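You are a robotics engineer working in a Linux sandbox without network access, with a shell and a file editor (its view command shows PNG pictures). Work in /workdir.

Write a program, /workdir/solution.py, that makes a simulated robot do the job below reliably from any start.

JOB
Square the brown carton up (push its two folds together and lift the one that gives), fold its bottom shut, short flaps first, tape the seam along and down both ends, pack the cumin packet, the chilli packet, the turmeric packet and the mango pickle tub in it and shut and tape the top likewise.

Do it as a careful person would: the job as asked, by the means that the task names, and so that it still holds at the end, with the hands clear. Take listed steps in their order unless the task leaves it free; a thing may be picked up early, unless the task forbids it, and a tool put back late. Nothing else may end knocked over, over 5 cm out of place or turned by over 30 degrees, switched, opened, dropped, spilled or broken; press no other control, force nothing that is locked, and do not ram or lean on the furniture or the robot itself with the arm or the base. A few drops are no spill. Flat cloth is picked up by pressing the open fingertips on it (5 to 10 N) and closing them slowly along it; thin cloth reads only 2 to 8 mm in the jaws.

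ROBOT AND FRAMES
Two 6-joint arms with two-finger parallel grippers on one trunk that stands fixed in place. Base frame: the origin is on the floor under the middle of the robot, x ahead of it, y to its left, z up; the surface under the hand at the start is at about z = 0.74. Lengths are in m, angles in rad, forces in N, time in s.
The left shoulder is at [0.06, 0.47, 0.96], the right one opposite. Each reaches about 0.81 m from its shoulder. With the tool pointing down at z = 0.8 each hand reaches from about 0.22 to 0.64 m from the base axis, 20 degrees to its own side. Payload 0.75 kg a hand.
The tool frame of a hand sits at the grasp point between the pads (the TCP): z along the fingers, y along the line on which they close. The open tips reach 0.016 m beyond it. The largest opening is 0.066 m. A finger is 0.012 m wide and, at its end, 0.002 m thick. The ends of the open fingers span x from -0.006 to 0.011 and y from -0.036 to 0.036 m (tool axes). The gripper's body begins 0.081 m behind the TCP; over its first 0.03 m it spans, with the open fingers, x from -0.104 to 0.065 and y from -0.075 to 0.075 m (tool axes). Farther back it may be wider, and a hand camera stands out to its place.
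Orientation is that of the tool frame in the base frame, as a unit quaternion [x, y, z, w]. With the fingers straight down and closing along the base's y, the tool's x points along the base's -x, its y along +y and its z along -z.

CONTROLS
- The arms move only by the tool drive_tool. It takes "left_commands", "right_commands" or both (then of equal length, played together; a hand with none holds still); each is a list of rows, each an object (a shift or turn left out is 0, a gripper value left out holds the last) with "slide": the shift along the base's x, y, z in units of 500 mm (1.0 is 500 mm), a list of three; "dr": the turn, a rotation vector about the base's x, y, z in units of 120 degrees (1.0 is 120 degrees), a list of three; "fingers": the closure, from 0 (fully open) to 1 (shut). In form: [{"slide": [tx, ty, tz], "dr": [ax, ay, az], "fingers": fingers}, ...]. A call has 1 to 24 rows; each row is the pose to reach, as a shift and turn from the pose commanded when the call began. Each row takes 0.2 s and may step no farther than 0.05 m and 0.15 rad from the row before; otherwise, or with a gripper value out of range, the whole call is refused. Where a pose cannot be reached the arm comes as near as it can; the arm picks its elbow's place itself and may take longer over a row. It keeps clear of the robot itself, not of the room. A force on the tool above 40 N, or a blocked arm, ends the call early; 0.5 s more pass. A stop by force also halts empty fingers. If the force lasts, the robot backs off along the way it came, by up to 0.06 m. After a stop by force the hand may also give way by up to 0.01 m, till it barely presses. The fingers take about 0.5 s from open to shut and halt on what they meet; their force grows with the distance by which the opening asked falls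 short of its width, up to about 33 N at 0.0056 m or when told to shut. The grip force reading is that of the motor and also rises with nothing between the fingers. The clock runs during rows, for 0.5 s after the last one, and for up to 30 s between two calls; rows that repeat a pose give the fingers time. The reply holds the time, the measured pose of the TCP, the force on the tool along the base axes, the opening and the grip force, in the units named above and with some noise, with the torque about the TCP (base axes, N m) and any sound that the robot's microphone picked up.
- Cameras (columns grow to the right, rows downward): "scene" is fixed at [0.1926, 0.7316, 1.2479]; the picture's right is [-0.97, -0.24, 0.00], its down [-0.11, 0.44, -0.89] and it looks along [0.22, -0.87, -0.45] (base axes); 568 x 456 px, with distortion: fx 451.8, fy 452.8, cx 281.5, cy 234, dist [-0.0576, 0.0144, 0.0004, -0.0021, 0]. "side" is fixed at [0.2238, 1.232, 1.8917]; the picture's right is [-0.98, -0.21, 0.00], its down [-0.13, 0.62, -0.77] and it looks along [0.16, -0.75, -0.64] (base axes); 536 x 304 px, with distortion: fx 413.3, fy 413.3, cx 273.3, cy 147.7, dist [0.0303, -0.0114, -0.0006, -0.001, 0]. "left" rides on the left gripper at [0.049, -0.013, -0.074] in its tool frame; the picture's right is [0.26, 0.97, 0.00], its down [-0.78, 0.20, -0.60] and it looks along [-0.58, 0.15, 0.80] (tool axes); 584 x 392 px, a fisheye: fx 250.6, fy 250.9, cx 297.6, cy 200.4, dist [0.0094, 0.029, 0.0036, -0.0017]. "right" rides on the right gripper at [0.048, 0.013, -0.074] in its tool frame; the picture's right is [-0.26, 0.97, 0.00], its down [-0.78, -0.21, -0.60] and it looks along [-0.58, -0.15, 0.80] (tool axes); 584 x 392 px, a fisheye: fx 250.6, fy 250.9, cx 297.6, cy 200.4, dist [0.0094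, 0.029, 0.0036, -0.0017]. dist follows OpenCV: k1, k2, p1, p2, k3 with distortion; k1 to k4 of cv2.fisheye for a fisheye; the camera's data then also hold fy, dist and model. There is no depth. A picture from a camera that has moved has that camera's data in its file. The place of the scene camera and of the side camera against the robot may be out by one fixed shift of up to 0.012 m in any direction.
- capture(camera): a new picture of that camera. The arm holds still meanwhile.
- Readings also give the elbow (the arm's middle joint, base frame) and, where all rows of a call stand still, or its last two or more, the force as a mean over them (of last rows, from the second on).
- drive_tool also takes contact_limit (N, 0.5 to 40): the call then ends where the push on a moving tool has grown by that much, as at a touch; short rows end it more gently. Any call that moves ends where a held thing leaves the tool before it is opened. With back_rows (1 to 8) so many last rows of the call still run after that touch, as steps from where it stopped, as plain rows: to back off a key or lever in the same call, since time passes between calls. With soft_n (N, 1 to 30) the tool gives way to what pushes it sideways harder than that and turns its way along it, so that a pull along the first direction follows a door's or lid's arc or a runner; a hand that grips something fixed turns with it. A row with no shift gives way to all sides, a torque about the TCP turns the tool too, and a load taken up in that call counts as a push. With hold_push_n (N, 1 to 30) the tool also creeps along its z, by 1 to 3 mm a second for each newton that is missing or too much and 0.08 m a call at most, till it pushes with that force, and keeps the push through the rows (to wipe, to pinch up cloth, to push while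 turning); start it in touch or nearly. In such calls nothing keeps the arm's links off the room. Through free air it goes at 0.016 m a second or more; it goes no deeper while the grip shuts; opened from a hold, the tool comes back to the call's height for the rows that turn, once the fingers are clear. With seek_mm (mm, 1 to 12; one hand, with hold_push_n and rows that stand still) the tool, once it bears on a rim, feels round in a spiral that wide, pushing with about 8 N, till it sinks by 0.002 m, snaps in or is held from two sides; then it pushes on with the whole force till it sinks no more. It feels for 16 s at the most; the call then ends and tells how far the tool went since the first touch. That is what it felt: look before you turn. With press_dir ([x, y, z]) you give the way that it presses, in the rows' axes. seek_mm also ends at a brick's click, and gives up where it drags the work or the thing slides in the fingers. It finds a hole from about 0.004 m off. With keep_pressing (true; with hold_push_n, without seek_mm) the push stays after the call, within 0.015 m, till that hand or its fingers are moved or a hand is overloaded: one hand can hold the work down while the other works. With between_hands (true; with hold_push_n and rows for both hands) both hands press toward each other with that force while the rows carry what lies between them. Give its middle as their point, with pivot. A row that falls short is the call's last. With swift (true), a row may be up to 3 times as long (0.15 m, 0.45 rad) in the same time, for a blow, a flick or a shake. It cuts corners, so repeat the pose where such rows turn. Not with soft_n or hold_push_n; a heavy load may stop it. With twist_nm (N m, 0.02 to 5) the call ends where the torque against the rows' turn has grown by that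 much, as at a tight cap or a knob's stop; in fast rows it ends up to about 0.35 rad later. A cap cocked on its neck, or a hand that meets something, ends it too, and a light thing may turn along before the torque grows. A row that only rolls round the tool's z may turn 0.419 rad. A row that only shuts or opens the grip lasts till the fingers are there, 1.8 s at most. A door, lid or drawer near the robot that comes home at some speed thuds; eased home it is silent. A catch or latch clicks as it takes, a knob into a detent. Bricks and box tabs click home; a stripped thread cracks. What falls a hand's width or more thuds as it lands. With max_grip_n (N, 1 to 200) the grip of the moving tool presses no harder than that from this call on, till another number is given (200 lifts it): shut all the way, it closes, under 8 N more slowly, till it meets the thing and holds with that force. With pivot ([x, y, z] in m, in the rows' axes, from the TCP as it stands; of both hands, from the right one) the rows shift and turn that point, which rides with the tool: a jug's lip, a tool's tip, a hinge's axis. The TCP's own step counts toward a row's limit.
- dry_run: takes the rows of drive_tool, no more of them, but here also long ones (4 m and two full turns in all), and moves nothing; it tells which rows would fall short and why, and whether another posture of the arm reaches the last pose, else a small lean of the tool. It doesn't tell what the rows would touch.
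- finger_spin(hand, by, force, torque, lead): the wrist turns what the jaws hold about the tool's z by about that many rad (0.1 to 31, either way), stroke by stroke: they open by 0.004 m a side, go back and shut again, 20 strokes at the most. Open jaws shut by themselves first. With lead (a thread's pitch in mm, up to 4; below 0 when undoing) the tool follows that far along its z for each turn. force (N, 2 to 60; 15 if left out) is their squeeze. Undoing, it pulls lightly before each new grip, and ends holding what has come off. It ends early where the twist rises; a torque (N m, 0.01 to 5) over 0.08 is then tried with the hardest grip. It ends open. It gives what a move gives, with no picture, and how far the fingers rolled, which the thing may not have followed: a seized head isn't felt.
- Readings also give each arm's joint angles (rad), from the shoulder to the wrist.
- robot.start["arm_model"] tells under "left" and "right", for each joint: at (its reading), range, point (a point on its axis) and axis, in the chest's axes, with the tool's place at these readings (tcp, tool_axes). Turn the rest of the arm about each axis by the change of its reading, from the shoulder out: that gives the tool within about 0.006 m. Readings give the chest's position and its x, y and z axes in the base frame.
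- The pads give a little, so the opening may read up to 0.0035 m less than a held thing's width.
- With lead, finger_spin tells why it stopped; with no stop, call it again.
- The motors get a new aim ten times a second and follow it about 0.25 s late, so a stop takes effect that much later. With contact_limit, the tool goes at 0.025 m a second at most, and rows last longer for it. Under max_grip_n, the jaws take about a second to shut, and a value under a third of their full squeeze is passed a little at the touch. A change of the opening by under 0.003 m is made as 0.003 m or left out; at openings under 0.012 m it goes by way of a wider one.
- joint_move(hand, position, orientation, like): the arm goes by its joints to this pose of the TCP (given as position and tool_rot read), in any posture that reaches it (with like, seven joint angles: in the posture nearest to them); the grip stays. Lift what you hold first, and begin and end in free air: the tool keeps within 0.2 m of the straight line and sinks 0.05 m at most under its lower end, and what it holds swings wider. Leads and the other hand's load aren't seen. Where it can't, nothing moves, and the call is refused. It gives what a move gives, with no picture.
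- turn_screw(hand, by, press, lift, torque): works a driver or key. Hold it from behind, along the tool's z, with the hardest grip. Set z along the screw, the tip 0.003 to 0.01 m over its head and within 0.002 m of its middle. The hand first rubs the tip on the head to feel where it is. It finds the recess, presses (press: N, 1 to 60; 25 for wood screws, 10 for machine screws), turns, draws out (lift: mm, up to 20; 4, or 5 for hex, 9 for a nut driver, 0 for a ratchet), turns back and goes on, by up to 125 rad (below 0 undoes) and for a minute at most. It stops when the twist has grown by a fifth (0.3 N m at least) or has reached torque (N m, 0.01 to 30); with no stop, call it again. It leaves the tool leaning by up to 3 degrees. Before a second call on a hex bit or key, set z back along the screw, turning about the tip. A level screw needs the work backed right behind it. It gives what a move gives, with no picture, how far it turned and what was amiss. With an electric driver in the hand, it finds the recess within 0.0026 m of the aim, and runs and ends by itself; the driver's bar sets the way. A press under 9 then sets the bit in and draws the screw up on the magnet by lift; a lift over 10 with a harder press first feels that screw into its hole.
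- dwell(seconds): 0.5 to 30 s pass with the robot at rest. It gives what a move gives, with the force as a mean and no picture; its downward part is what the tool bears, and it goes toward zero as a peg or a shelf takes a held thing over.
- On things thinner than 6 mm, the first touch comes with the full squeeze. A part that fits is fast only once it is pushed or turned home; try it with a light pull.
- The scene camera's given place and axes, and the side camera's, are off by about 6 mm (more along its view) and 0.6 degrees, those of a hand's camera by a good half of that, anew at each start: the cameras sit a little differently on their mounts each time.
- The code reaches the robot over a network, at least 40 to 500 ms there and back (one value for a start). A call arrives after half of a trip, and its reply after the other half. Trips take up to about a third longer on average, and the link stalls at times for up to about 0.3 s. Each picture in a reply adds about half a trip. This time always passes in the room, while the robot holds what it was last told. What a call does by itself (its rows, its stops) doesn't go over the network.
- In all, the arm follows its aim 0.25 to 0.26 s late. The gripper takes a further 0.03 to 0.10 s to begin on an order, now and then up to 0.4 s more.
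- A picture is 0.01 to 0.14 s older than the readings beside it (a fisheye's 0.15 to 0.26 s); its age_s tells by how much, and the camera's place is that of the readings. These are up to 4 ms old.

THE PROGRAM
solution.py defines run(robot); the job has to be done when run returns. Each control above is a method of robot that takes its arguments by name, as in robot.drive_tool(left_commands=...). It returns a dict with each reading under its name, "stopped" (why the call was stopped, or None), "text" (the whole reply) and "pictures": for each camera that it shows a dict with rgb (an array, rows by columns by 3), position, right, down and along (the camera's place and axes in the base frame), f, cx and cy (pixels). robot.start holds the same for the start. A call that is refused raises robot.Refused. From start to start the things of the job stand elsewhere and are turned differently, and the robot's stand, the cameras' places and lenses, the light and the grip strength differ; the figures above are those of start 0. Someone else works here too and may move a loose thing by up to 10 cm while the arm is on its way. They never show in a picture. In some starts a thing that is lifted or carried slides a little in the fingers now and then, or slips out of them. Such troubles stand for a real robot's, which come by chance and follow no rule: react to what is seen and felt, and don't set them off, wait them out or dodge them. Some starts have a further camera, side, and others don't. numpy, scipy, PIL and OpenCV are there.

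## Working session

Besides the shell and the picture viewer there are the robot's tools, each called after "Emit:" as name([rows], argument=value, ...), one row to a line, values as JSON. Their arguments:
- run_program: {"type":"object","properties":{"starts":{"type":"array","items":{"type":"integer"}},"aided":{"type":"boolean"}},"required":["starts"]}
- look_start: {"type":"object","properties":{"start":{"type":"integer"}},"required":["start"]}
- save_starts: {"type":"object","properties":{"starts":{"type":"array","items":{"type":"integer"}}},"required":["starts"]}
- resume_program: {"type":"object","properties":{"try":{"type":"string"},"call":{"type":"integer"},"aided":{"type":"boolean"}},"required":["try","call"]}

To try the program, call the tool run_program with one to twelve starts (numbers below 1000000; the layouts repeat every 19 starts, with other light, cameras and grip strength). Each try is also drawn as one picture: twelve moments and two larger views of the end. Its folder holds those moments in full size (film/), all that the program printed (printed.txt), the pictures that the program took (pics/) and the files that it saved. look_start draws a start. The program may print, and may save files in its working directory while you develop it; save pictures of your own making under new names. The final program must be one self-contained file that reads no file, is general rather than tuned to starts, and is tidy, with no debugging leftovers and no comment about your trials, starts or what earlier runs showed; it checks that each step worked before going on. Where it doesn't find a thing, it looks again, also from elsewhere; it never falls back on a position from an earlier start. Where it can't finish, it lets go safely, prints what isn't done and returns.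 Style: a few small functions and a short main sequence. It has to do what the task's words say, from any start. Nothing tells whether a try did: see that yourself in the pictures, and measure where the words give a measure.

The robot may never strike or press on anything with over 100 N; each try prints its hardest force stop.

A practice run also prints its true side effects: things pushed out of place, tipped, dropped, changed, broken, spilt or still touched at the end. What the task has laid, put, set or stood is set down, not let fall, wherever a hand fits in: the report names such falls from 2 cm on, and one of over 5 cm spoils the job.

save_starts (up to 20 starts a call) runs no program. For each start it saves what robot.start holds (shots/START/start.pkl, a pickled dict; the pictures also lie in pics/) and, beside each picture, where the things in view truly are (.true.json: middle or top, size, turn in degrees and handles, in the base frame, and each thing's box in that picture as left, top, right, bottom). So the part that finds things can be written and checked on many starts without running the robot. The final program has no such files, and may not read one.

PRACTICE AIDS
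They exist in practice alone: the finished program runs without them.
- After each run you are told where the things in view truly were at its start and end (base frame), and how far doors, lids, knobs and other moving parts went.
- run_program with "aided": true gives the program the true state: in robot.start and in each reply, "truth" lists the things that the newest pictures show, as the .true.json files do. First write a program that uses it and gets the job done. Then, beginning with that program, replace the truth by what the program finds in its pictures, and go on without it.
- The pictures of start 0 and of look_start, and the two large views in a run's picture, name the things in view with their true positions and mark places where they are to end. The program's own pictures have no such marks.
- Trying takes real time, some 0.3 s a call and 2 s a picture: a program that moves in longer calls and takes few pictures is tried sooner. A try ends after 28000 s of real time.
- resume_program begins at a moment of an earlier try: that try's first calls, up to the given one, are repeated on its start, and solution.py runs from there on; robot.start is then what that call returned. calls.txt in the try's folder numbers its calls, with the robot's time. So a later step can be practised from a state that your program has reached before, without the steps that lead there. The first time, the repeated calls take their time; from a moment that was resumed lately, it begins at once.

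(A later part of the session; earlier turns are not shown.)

```bash
cd /workdir; cat src/40_squaring.py src/50_closing.py
```

```text
# ---------------------------------------------------------------- squaring the carton up and turning it

def feel_down(rig, *hands):
    """Lowers hands in small steps till each bears on something."""
    for _ in range(12):
        rig.move(**{hand: [(rig.arm[hand].aim[0] - Z * 0.003, None)] for hand in hands}, free=False)
        hands = [hand for hand in hands if rig.arm[hand].p[2] - rig.arm[hand].aim[0][2] < 0.0015 or rig.arm[hand].force[2] < 9]
        if not hands:
            return
    raise Stopped('nothing was felt under the fingers')


def slide_flat(rig, flat, goal):
    """Both hands press on the flat carton and slide it to the goal, with its folds pointing away."""
    def pose(hand, share, up, down=0.0, along=0.0):
        Q = turn(Z, flat.yaw * (1 - share))
        point = flat.middle + (goal - flat.middle) * share + Q @ [0, 0.05 if hand == 'left' else -0.1, 0.009 + up]
        return *touching(point, Q @ leaning(Y * SIDE[hand], 20), Z, 0.046), way * along - Z * down

    way = (goal - flat.middle) / max(np.linalg.norm(goal - flat.middle), 0.03)
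    rig.travel(*both(pose, (0, 0.08)), fingers=dict(left=0.3, right=0.3))
    rig.move(*both(pose, (0, 0.014)))
    rig.move(*both(pose, (0, 0, 9)), free=False, step=0.01)
    rig.move(*both(pose, (0.2, 0, 9, 8), (1, 0, 9, 8)), free=False, step=0.012, spin=0.05)
    rig.move(*both(pose, (1, 0.05)), free=False)
    flat.moved(goal, 0)


def fold_at(corner):
    """Where the fold that gives stands from the hinge of its wall."""
    return turn(X, -corner) @ -Y * WIDTH


def wedge_under(rig, flat):
    """The left hand backs the left fold; the right slides along the table till it meets the right fold."""
    def pose(hand, up, gap=0.0):
        if hand == 'left':
            return touching(flat.at(0, LENGTH / 2 + 0.01, up), frame(-Y - Z, Y), Z)
        return touching(flat.at(0, -LENGTH / 2 - WIDTH - 0.017 + gap, up), leaning(Y, 31), Z)

    right = rig.arm['right']
    rig.travel(*both(pose, (0.05,)), fingers=dict(left=1, right=1))
    rig.move(*both(pose, (0.011,)), step=0.015)
    feel_down(rig, *HANDS)
    table = right.p[2] - pose('right', 0)[0][2]
    rig.go('right', pose('right', table + 0.002), free=False)
    rig.go('right', pose('right', table + 0.001, 0.004), step=0.004)
    level = right.aim[0][2]
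    for _ in range(8):
        rig.go('right', (right.aim[0] + [0, 0.008, (level - right.p[2]) * 0.6], None), free=False, step=0.004)
        if right.aim[0][1] - right.p[1] > 0.007:
            return
    raise Stopped('the fold was not felt')


def square_up(rig, flat):
    """Pushes the folds together, lifts the right one, and bends the corners well past square so that they stay."""
    def lift(corner, push, down=0.0):
        return hinge + fold_at(corner), None, unit(Y * LENGTH - fold_at(corner)) * push - Z * down

    def top(corner, up, push=0.0):
        point = flat.at(0, -0.02, 2 * CARD + up) + fold_at(corner)
        return *tip_at(point, frame(turn(X, -36) @ -Z, Y)), -Z * push

    left, right = rig.arm['left'], rig.arm['right']
    wedge_under(rig, flat)
    hinge = right.p - fold_at(2)
    for corner, push in ((2, 15), (10, 20), (20, 18), (35, 15), (50, 14)):
        rig.move([(None, None, -Y * push * 0.7)], [lift(corner, push)], free=False, step=0.008)
    rig.move([(None, None, -Y * 4)], [lift(corner, 7) for corner in (60, 70, 80, 88)], free=False, step=0.014)
    rig.move([(None, None)], [lift(90, 5, 8)], free=False, step=0.014)
    rig.go('left', (left.aim[0] + [0, 0.02, 0.015], None), (left.aim[0] + [0, 0.05, 0.17], None), top(94, 0.03), top(94, 0.012))
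    feel_down(rig, 'left')
    up = left.p[2] - top(90, 0)[0][2]
    rig.move([top(corner, up, 8) for corner in (100, 104)], [lift(corner, 3.5, 1) for corner in (96, 100)], free=False, step=0.012)
    rig.go('right', (right.p + [0, -0.02, 0.015], None), (right.p + [0, -0.1, 0.05], None), free=False)
    rig.go('left', *[top(corner, up, 8) for corner in (112, 120, 128, 136)], free=False, step=0.012)
    rig.robot.dwell(seconds=3)
    rig.go('left', top(125, up, 4), top(112, up, 3), top(100, up + 0.002), top(94, up + 0.008), top(94, up + 0.05), free=False, step=0.016)
    flat.opened(88)


def roll_carton(rig, start, yaw, half, rolls, lift, end, closure):
    """Clamps the carton between the hands' fingertips, lifts it, rolls it about their line and sets it down."""
    def pose(hand, middle, roll, yaw=0.0, gap=0.0):
        inward, s = turn(Z, yaw) @ Y * SIDE[hand], SIDE[hand]
        return *tip_at(middle - inward * (half + gap), turn(Z, yaw / 2) @ turn(Y, roll) @ frame(s * Y, s * Z)), inward * 10 * (gap == 0)

    first, last = rolls
    high = np.array([end[0], end[1], start[2] + lift])
    rig.travel(*both(pose, (start + Z * 0.15, first, yaw, 0.03)), fingers=dict(left=closure, right=closure))
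    rig.move(*both(pose, (start, first, yaw, 0.016)))
    rig.move(*both(pose, (start, first, yaw)), free=False, step=0.008)
    rig.move(*both(pose, (start + Z * 0.05, first, yaw), (high, first + 15)), free=False, step=0.015)
    rig.move(*both(pose, (high, (first + last) / 2), (high, last - 10)), free=False)
    rig.move(*both(pose, (end + Z * 0.015, last)), free=False, step=0.015)
    rig.move(*both(pose, (end - Z * 0.003, last)), free=False, step=0.005)
    rig.move(*both(pose, (end, last, 0, 0.025)), free=False, step=0.01)
    rig.move(*both(pose, (end + Z * 0.15, last, 0, 0.04)), free=False)


def stand_up(rig, flat):
    """Stands the squared carton on its top flaps, its bottom up."""
    start = flat.at(0, -0.087 / np.tan(np.radians(flat.corner)), 0.094)
    end = np.array([0.335, start[1], TABLE + FLAP + HEIGHT / 2 - 0.001])
    roll_carton(rig, start, flat.yaw, LENGTH / 2 + CARD, (-60, 30), 0.085, end, 0)


def turn_over(rig, box, goal):
    roll_carton(rig, box.middle + Z * 0.09, box.yaw, WIDTH / 2 + CARD, (0, 180), 0.1, goal + Z * 0.087, 0.7)
    box.moved(goal, 0)


# ---------------------------------------------------------------- folding the flaps

def fold_short_flaps(rig, box):
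    """With the seam across the table, bends both short flaps well past level, so that they stay nearly shut."""
    def pose(hand, angle, off=0.0, radius=0.05):
        s, inward = SIDE[hand], box.axes[:, 0] * SIDE[hand]
        point, normal = box.flap(2 + int(s), angle, radius, s * 0.02)
        R = turn(box.axes[:, 0], -12) @ turn(np.cross(Z, inward), -np.interp(angle, [0, 45, 125], [42, 36, 22])) @ frame(-Z, box.axes[:, 0])
        return *touching(point + normal * off, R, normal), -normal * 3 * (off == 0)

    rig.travel(*both(pose, (0, 0.04, 0.11)), fingers=dict(left=1, right=1))
    rig.move(*both(pose, (0, 0.018)))
    rig.move(*both(pose, *[(angle,) for angle in np.linspace(5, 130, 9)]), free=False, step=0.013)
    rig.robot.dwell(seconds=8)
    rig.move(*both(pose, (105,), (85,), (68, 0.004), (60, 0.03), (60, 0.08)), free=False, step=0.02)
    box.flaps[[1, 3]] = 76


def fold_far_flap(rig, box, pincher):
    """One hand holds the short flaps level while the other bends the far long flap over them."""
    holder, inward = HANDS[pincher == 'left'], box.axes[:, 0] * SIDE[pincher]

    def hold(up):
        return tip_at(box.at(0, 0.028, up), leaning(-box.axes[:, 1], 4) @ turn(Z, 180))

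    def pinch(angle, depth):
        point, normal = box.flap(0, angle, 0.058)
        return tip_at(point - normal * CARD / 2 - inward * (0.101 - depth), frame(inward, normal * SIDE[pincher]))

    rig.travel(**{holder: [hold(0.1)], pincher: [pinch(0, -0.07)]}, fingers=dict(left=0, right=0))
    rig.move(**{holder: [hold(0.045)], pincher: [pinch(0, -0.02)]})
    rig.go(holder, hold(-0.018), free=False, step=0.01)
    rig.go(pincher, pinch(0, 0.018), step=0.015)
    rig.go(pincher, fingers=1, free=False)
    rig.go(pincher, *[pinch(angle, 0.018) for angle in (15, 30, 45)], free=False, spin=0.09)
    rig.go(holder, hold(0.09), free=False)
    rig.go(pincher, *[pinch(angle, 0.018) for angle in (60, 78)], free=False, spin=0.09)
    rig.robot.dwell(seconds=5)
    rig.go(pincher, *[pinch(angle, 0.018) for angle in (60, 45)], free=False)
    rig.go(pincher, fingers=0.7, free=False)
    rig.go(pincher, pinch(45, -0.05), free=False)
    rig.go(pincher, (rig.arm[pincher].p + Z * 0.1, None), free=False)
    box.flaps[:] = 42, 88, 0, 88


def swing(rig, box, goal, by):
    """The left hand takes the upright near or left flap and slides the carton to the goal, turning it by so many degrees."""
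    def pose(share, up):
        Q = turn(Z, box.yaw + 90 + by * share)
        return box.at(z=up) + (goal - box.middle) * share + Q @ X * (WIDTH + CARD) / 2, Q @ leaning(-Y, 10)

    park(rig, 'right')
    rig.travel([pose(0, 0.115)], fingers=dict(left=0.2))
    rig.go('left', pose(0, 0.055), step=0.015)
    rig.go('left', fingers=1, free=False)
    rig.go('left', *[pose(share, 0.057) for share in np.linspace(0.1, 1, 10)], free=False, step=0.015, spin=0.08)
    rig.go('left', fingers=0.3, free=False)
    rig.go('left', pose(1, 0.12))
    box.moved(goal, box.yaw + by)


def fold_long_flaps(rig, box):
    """With the seam pointing away, one right finger presses its flap shut and the other backs the wall against the left hand."""
    def left(angle, off=0.0, push=0.0, radius=0.063):
        point, normal = box.flap(2, angle, radius - angle / 12000)
        return *touching(point + normal * off, leaning(-box.axes[:, 1], 46), normal), -normal * push

    def right(angle, off=0.0, down=0.0, inward=0.0, radius=0.056):
        point, normal = box.flap(0, angle, radius)
        R = box.axes @ turn(X, 30) @ leaning(X, 8)
        return *tip_at(point + normal * (off + 0.001) - R[:, 1] * 0.033, R), box.axes @ [0, inward, -down]

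    rig.travel([left(0, 0.04, radius=0.11)], [right(20, 0.05, radius=0.11)], fingers=dict(left=1, right=0))
    rig.move([left(0, 0.015)], [right(30, 0.015)])
    rig.go('right', *[right(angle) for angle in (40, 55, 70, 85)], right(90, 0, 18), free=False, step=0.014)
    rig.move([left(angle, 0, 6) for angle in range(0, 91, 15)], [right(90, 0, 18, 7 * np.cos(np.radians(angle))) for angle in range(0, 91, 15)],
             free=False, step=0.012)
    rig.move([left(90, 0, 10)], [right(90, 0, 10)], free=False)
    rig.robot.dwell(seconds=6)
    rig.move(*[[pose(70), pose(50, 0.008), pose(40, 0.06)] for pose in (left, right)], free=False, step=0.02)
    box.flaps[:] = 52, 88, 52, 88


def hold_seam(rig, box):
    """The left hand's open fingers press both long flaps down at the near end."""
    def pose(up):
        return touching(box.at(-0.08, 0, 0.002 + up), leaning(box.axes[:, 0], 25), Z, 0.066)

    rig.travel([pose(0.09)], fingers=dict(left=0))
    rig.go('left', pose(0.06))
    rig.go('left', pose(0.008), (*pose(0), -Z * 18), free=False, step=0.012)
    box.flaps[:] = 90


def hold_edge(rig, box):
    """The left hand leaves the seam to the tape and holds the carton down by its left flap."""
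    def pose(up):
        return touching(box.at(0, 0.06, 0.003 + up), box.axes @ turn(X, -40) @ leaning(X, 10), Z)

    p = rig.arm['left'].p + Z * 0.02
    rig.go('left', (p, None), free=False)
    rig.go('left', (p + box.axes @ [0, 0.08, 0.02], None), pose(0.03), fingers=1)
    rig.go('left', pose(0.005), (*pose(0), -Z * 14), step=0.01, free=False)
```

```bash
cd /workdir; cat src/60_taping.py src/70_packing.py
```

```text
# ---------------------------------------------------------------- the tape gun

# In the gun's own axes as it lies: x from the handle to the nose, z up.
GRIP, ROLLER, NOSE, BALANCE = np.array([[-0.045, -0.017, -0.007], [0.141, -0.051, 0], [0.15, -0.051, -0.029], [0.03, -0.005, -0.005]])
HOLD = frame(turn(Y, -38) @ -Z, -Y)
ROLLER_RADIUS, GUN_WEIGHT = 0.0115, 4.2
TAPE = np.array([*disc(0.036, 0.008, 0.0535, (-0.024, 0.024)), block([0.107, -0.0115, 0], turn(Z, -62), (0.101, 0.001, 0.048))])
END = LENGTH / 2 + CARD + ROLLER_RADIUS


def tipped(gun, angle, back=0.0, yaw=0.0, up=0.0):
    """The hand on the handle of the gun, which is raised by an angle on its nose; the nose lies so far back from its place."""
    G = turn(Z, yaw) @ gun.axes @ turn(Y, angle)
    return gun.at(NOSE[0] - back, NOSE[1] + yaw * 0.0005, up) + G @ (gun.grip - NOSE), G @ gun.hold


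def take_gun(rig, gun):
    """Raises the gun on its nose before it is lifted, so that it hangs from the fingers and doesn't turn in them."""
    gun.grip, gun.hold, middle = GRIP, HOLD, gun.middle
    rig.travel(None, [tipped(gun, 0, up=0.22)], fingers=dict(right=0))
    rig.go('right', tipped(gun, 0, up=0.08))
    if not recognise(rig, gun, [rig.look('right')], wobble=WOBBLE / 100) or np.linalg.norm(gun.middle - middle) > 0.03:
        raise Stopped('the tape gun is not where it was')
    rig.go('right', tipped(gun, 0, up=0.04))
    rig.go('right', tipped(gun, 0), step=0.015)
    rig.go('right', fingers=1, free=False, max_grip_n=200)
    if not 0.012 < rig.arm['right'].opening < 0.03:
        raise Stopped('the tape gun was missed')
    rig.go('right', *[(*tipped(gun, *step), Z * 3) for step in ((10, 0.003), (25, 0.018), (40, 0.047), (55, 0.087, -6))], free=False)
    rig.arm['right'].carry(GUN_WEIGHT, HOLD.T @ (BALANCE - GRIP), HOLD.T @ (ROLLER - GRIP))
    rig.go('right', tipped(gun, 66, 0.115, -30), tipped(gun, 76, 0.145, -55, 0.006), tipped(gun, 80, 0.16, -68, 0.11))


def put_gun(rig, gun):
    """Stands the gun on its nose and draws the handle back and down, since a steep gun that is pushed ahead jams."""
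    rig.go('right', tipped(gun, 80, 0.15, -68, 0.11), tipped(gun, 76, 0.12, -55, 0.018))
    rig.go('right', tipped(gun, 72, 0.113, -48, 0.002), free=False, step=0.008)
    rig.arm['right'].carry(GUN_WEIGHT / 2)
    rig.go('right', *[tipped(gun, *step) for step in ((60, 0.116, -25), (42, 0.116, -4), (28, 0.06), (15, 0.015), (5, 0.002), (0,))],
           free=False, step=0.015)
    rig.arm['right'].carry()
    rig.go('right', fingers=0, free=False)
    rig.go('right', tipped(gun, 0, up=0.04), tipped(gun, 0, up=0.22), free=False)


def roll(rig, box, gun, *way, free=False, **options):
    """Takes the roller through steps, each (along, up, lean[, push forward, push down, across]); gives where it is read to be."""
    def pose(along, up, lean, forward=0.0, down=0.0, across=0.0):
        G = box.axes @ turn(Y, -lean) @ np.column_stack([-Z, X, -Y])
        return origin + box.axes @ [along, across, up] + G @ (gun.grip - ROLLER), G @ gun.hold, box.axes @ [forward, 0, -down]

    arm, origin = rig.arm['right'], box.at(z=0.003 + ROLLER_RADIUS)
    rig.go('right', *[pose(*step) for step in way], free=free, **options)
    return (arm.p + arm.R @ gun.hold.T @ (ROLLER - gun.grip) - origin) @ box.axes


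def sight_gun(rig, gun):
    """Finds in the left camera how far the gun has turned and slid in the fingers; tells whether it was seen."""
    def seat(droop, ahead, above):
        return GRIP + [ahead, 0, above], turn(Y, -droop) @ HOLD

    def tape(values):
        grip, hold = seat(*values)
        return placed(TAPE, arm.p - arm.R @ hold.T @ grip, arm.R @ hold.T)

    arm, outlines = rig.arm['right'], [Outline(rig.look('left'), TINTS['tape'])]
    values, share = max((fit(rig, tape, [droop, 0, 0], [5, 0.008, 0.004], outlines) for droop in (0, 7, 14, -7)), key=lambda found: found[1])
    if share > 0.6:
        gun.grip, gun.hold = seat(*values)
    return share > 0.6


def unwound(rig):
    """How often the tape was heard to unwind since it last snapped."""
    return rig.heard.split('snap')[-1].count('rip')


def tape_far_end(rig, box, gun):
    """Rolls up the far wall till the tape is heard to unwind, and on over the edge."""
    steer = partial(roll, rig, box, gun)
    steer((END + 0.02, 0.04, 0, 0, 0, -0.12), (END + 0.02, 0.025, 0), free=True)
    if not sight_gun(rig, gun):
        raise Stopped('the tape gun was not seen in the hand')
    for push in (7, 10):
        steer((END + 0.022, -0.02, -8), (END + 0.022, -0.074, -8), (END + 0.018, -0.068, -8), free=True)
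        sight_gun(rig, gun)
        steer((END + 0.012, -0.064, -8), free=True)
        rig.heard = ''
        steer((END - 0.003, -0.058, -8, -push, -3), (END - 0.003, -0.01, -8, -push, -3), step=0.004)
        if unwound(rig) > 1:
            break
    else:
        raise Stopped('the tape did not take')
    rig.heard = ''
    for up in np.arange(0, 0.022, 0.004):
        if steer((END - 0.018, up, -6, -2, -2), step=0.005)[0] < END - 0.025:
            break
    if steer((END - 0.03, up, -5), (END - 0.032, -0.002, -4, 0, 8), (END - 0.075, -0.002, 3, 0, 10), step=0.008)[0] > END - 0.055:
        raise Stopped('the roller did not get over the far edge')
    sight_gun(rig, gun)


def tape_near_end(rig, box, gun):
    """Rolls along the seam and down the near wall, and tips the blade onto the tape; tells whether the strip is in one piece."""
    steer = partial(roll, rig, box, gun)
    steer((0.11 - END, -0.002, 10, 0, 10), (0.06 - END, -0.002, 25, 0, 8), (0.025 - END, 0, 52, 0, 6), (0.006 - END, 0, 57, 0, 5),
          step=0.008, spin=0.06)
    for out in (0.005, 0.012, 0.019):
        up = steer((-END - out, -0.006, 59, 0, 2), (-END - out, -0.017, 62), step=0.005)[2]
        if up < -0.011 and steer((0.002 - END, -0.034 - up, 65, 6), (0.002 - END, -0.056, 66, 6), step=0.004)[2] < -0.04:
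            break
    else:
        raise Stopped('the roller did not get over the near edge')
    whole = 'snap' not in rig.heard and unwound(rig) > 6
    steer((0.002 - END, -0.056, 42, 4), (-0.028 - END, -0.052, 40), step=0.008, spin=0.05)
    steer((-0.038 - END, 0.05, 32), step=0.02)
    return whole


def tape_seam(rig, box, gun, rest):
    """Tapes the seam and lays the gun down as rest lies, also if the taping was stopped."""
    locate(rig, gun)
    park(rig, 'left')
    take_gun(rig, gun)
    try:
        hold_seam(rig, box)
        tape_far_end(rig, box, gun)
        hold_edge(rig, box)
        box.taped = tape_near_end(rig, box, gun)
    except Failed:
        draw_back(rig, 'right', TABLE + box.rim + 0.25)
        raise
    finally:
        rig.go('left', (rig.arm['left'].p + box.axes @ [0, 0.02, 0.05], None), free=False)
        if rig.arm['right'].opening > 0.012:
            roll(rig, box, gun, (0, 0.09, 10, 0, 0, -0.12), (0.06, 0.06, 0, 0, 0, -0.2))
            gun.moved(rest.middle, rest.yaw)
            put_gun(rig, gun)


def is_taped(rig, box):
    """Looks at the near end from the left and at the far end from the right; glare may hide parts of the seam from both."""
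    def covered(outline, along, up):
        return np.mean(outline.camera.sample(outline.vote, [box.at(along, y, up) for y in np.linspace(-0.03, 0.03, 21)]) > 0) > 0.4

    wall = LENGTH / 2 + CARD
    rig.travel([viewpoint('left', box.at(), 35 - box.yaw, 50)], [viewpoint('right', box.at(wall, 0, -0.02), 135 + box.yaw, 45, 0.18, aside=42)],
               fingers=dict(left=0, right=0))
    near, far = (Outline(rig.look(hand), TINTS['tape']) for hand in HANDS)
    seam = [covered(near, along, 0.004) or covered(far, along, 0.004) for along in np.linspace(-0.09, 0.09, 7)]
    return covered(near, -wall, -0.025) and sum(seam) > 3
# ---------------------------------------------------------------- packing

def hand_points():
    """Points on the open fingers, the gripper's body, its cameras and the wrist, in tool axes."""
    points = [(x, s * y, 0.016 - d) for d in np.arange(0, 0.09, 0.012) for s in (-1, 1)
              for x in (-0.006 - d / 4, 0.011 + d / 7) for y in (0.033, 0.036 + d / 2)]
    points += product((-0.032, 0.032), np.linspace(-0.075, 0.075, 7), (-0.081, -0.11))
    points += product((-0.104, 0.065), (-0.025, 0, 0.025), (-0.075, -0.1, -0.13))
    return np.array(points + list(product((-0.04, 0.04), (-0.035, 0.035), np.linspace(-0.12, -0.24, 5))))


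def clearance(points, blocks):
    half = np.linalg.norm(blocks[:, :, :3], axis=1)[:, None]
    beyond = np.abs((points - blocks[:, None, :, 3]) @ (blocks[:, :, :3] / half)) - half
    return (np.linalg.norm(np.maximum(beyond, 0), axis=2) + np.minimum(beyond.max(2), 0)).min()


def grasp_pose(thing, grasp, back=0.0, up=0.0):
    """A grasp is how far ahead of the middle the fingertips go, the way they come from, and the hand's lean, roll and skew."""
    ahead, heading, lean, roll, skew = grasp
    along = turn(Z, heading + thing.yaw) @ X
    toward = turn(Z, skew) @ along
    R = turn(toward, roll) @ leaning(toward, lean)
    return tip_at(thing.middle + along * ahead + Z * (thing.grip[1] - abs(roll) * 0.0002 + up) - R[:, 2] * back, R)


def grasp_cost(thing, hand, grasp, others):
    """Grows with an awkward hand, a stretched arm and a want of room."""
    p, R = grasp_pose(thing, grasp)
    q, before = (joints_for(hand, p - R[:, 2] * back, R, np.array([0, 0, 0, 0, 1.0, 0])) for back in (0, 0.05))
    if min(joint_margin(q), joint_margin(before)) < 0.03 or min(q[4], before[4]) < 0.18:
        return np.inf
    top = np.array(list(product((-1, 0, 1), (-1, 1), [1], [1]))) @ thing.bulk().T
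    forearm = np.linspace(*chain(hand, q)[3][2:4], 10) - Z * 0.035
    points = np.vstack([top, forearm, *[p + (hand_points() - Z * back) @ R.T for back in (0, 0.025, 0.05)]])
    room = clearance(points, np.array([slab((0, 1), (-1, 1), (0.6, TABLE)), *[other.bulk() for other in others]]))
    stretch = np.linalg.norm(p - HAND * R[:, 2] - shoulder(hand))
    awkward = [(grasp[2] - 25) / 12, grasp[3] / 12, grasp[4] / 14]
    tight = [(stretch - 0.55) / 0.015, (0.012 - room) / 0.004, (0.2 - joint_margin(q)) / 0.04, (0.35 - q[4]) / 0.05]
    return np.sum(np.square([*awkward, *np.maximum(tight, 0)])) + 0.2 * abs(q[5])


def plan_grasp(thing, others, ahead, hands=HANDS):
    """The best grasp, with its cost and its hand."""
    ways = product(range(0, 360, 10), [0], [0]) if isinstance(thing, Tub) else product((0, 180), range(-24, 25, 12), range(-30, 31, 10))
    grasps = [(ahead, heading, lean, roll, skew) for (heading, roll, skew), lean in product(ways, range(18, 61, 7))]
    return min((grasp_cost(thing, hand, grasp, others), hand, grasp) for hand in hands for grasp in grasps)


def pick(rig, thing, hand, grasp):
    """Aims anew from close by, grips the thing and lifts it."""
    park(rig, HANDS[hand == 'left'])
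    rig.travel(**{hand: [in_reach(hand, *grasp_pose(thing, grasp, 0.05, 0.17))]}, fingers={hand: 0})
    rig.go(hand, grasp_pose(thing, grasp, 0.05, 0.04), grasp_pose(thing, grasp, 0.05))
    middle, yaw = thing.middle, thing.yaw
    if not recognise(rig, thing, [rig.look(hand)], wobble=CLOSE) or np.linalg.norm(thing.middle - middle) > 0.025:
        raise Stopped(f'the {thing.name} is not where it was')
    thing.yaw = yaw if isinstance(thing, Tub) else yaw + (thing.yaw - yaw + 90) % 180 - 90
    rig.go(hand, grasp_pose(thing, grasp, 0.04))
    rig.go(hand, grasp_pose(thing, grasp), step=0.012)
    rig.go(hand, fingers=1, free=False, max_grip_n=15)
    if abs(rig.arm[hand].opening - thing.width) > 0.008:
        raise Stopped(f'the {thing.name} was missed')
    rig.go(hand, grasp_pose(thing, grasp, 0, 0.03), step=0.012)
    rig.go(hand, in_reach(hand, *grasp_pose(thing, grasp, 0.03, 0.12)))


def set_down(rig, thing, hand, grasp):
    rig.travel(**{hand: [in_reach(hand, *grasp_pose(thing, grasp, 0, 0.12))]})
    rig.go(hand, grasp_pose(thing, grasp, 0, 0.035))
    rig.go(hand, grasp_pose(thing, grasp), free=False, step=0.008)
    rig.go(hand, fingers=0, free=False, max_grip_n=200)
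    rig.go(hand, grasp_pose(thing, grasp, 0.03, 0.02), in_reach(hand, *grasp_pose(thing, grasp, 0.03, 0.2)))


def carry(rig, thing, hand, grasp, deliver):
    """Picks a thing up and delivers it; if that is stopped, the thing goes back to where it lay."""
    try:
        pick(rig, thing, hand, grasp)
        deliver()
    except Failed:
        if abs(rig.arm[hand].opening - thing.width) < 0.008:
            draw_back(rig, hand, 1.02)
            rig.travel(**{hand: [in_reach(hand, *grasp_pose(thing, grasp, 0, 0.24))]})
            set_down(rig, thing, hand, grasp)
        raise


def draw_near(rig, thing, others):
    """Takes a thing that lies awkwardly by its near end and sets it down where it can be taken well."""
    easy, plans = (-thing.size[0] / 4, 0, 25, 0, 0), []
    for hand in HANDS:
        cost, _, grasp = plan_grasp(thing, others, easy[0], [hand])
        for y in np.linspace(-0.12, 0.12, 13):
            spot = copy(thing)
            spot.moved([0.515, y], np.degrees(np.arctan2(y - shoulder(hand)[1], 0.455)))
            plans.append((cost + grasp_cost(spot, hand, easy, others), hand, grasp, spot))
    cost, hand, grasp, spot = min(plans, key=lambda plan: plan[0])
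    if cost == np.inf:
        raise Failed(f'the {thing.name} is out of reach')
    carry(rig, thing, hand, grasp, lambda: set_down(rig, spot, hand, easy))
    thing.moved(spot.middle, spot.yaw)


def inside(box, along, across, up):
    """The fingertips over the floor of the carton, which stands with its seam across the table; across is away from the robot."""
    toward = -box.axes[:, 1] * np.sign(across)
    lean = 25 if across > 0 else np.interp(up, [0.15, 0.21], [25, 8])
    return tip_at(box.at(along, -across, 0.0075 - box.rim + up), leaning(toward, lean))


def place(rig, box, thing, hand, along, across):
    """Lowers the thing between the flaps, sets it on the floor and lets it go."""
    middle = np.sign(across) * 0.018
    rig.go(hand, in_reach(hand, rig.arm[hand].aim[0] * [1, 1, 0] + Z * 1.02, rig.arm[hand].aim[1]))
    rig.travel(**{hand: [inside(box, along / 2, middle, 0.255)]})
    rig.go(hand, inside(box, along / 2, middle, 0.215))
    rig.go(hand, inside(box, along, middle, 0.168), inside(box, along, across, 0.152), inside(box, along, across, thing.grip[1] + 0.012),
           free=False, step=0.015)
    rig.go(hand, inside(box, along, across, thing.grip[1] + 0.001), free=False, step=0.005)
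    rig.go(hand, fingers=0.05, free=False, max_grip_n=200)
    if along:
        push_aside(rig, box, hand, np.sign(along), along, across)
    rig.go(hand, inside(box, 0, across * 0.9, 0.1), inside(box, 0, across * 0.9, 0.152), inside(box, 0, middle, 0.235), free=False)


def push_aside(rig, box, hand, side, along, across):
    """The fingers go down shut beside the packet and open, so that they push it to the end of the carton."""
    near = across - 0.008
    rig.go(hand, inside(box, along, across, 0.058), free=False)
    rig.go(hand, inside(box, -side * 0.021, near, 0.058), fingers=1, free=False)
    rig.go(hand, inside(box, -side * 0.021, near, 0.027), free=False, step=0.01)
    rig.go(hand, inside(box, -side * 0.009, near, 0.027), free=False, step=0.006)
    rig.go(hand, *[inside(box, side * s, near, 0.027) for s in np.linspace(-0.006, 0.015, 8)], fingers=(1, 0), free=False)
    rig.go(hand, inside(box, 0, near, 0.043), fingers=0.3, free=False)


def is_packed(rig, box, thing):
    """Looks down into the carton for the thing's tint."""
    hand = min(HANDS, key=lambda hand: np.linalg.norm(rig.arm[hand].p - box.middle))
    rig.travel(**{hand: [viewpoint(hand, box.at(z=-0.05), 80, 80, 0.36)]}, fingers={hand: 0})
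    camera = rig.look(hand)
    floor = grid((-0.1, 0.1), (-0.07, 0.07), thing.levels[-1] + 0.0075, CELL) @ box.axes.T + box.middle
    return (camera.sample(thing.outline(camera).vote, floor) > 0).sum() * CELL ** 2 > 0.0008


def pack(rig, box, thing, goods, gun, spot):
    """Puts one thing into the carton at a spot of its floor; the other goods still lie on the table."""
    locate(rig, thing, *goods)
    others = [box, gun, *goods]
    cost, hand, grasp = plan_grasp(thing, others, thing.grip[0])
    if cost > 6.5:
        draw_near(rig, thing, others)
        locate(rig, thing, *goods)
        cost, hand, grasp = plan_grasp(thing, others, thing.grip[0])
    if cost == np.inf:
        raise Failed(f'the {thing.name} cannot be gripped')
    carry(rig, thing, hand, grasp, lambda: place(rig, box, thing, hand, *spot))
```

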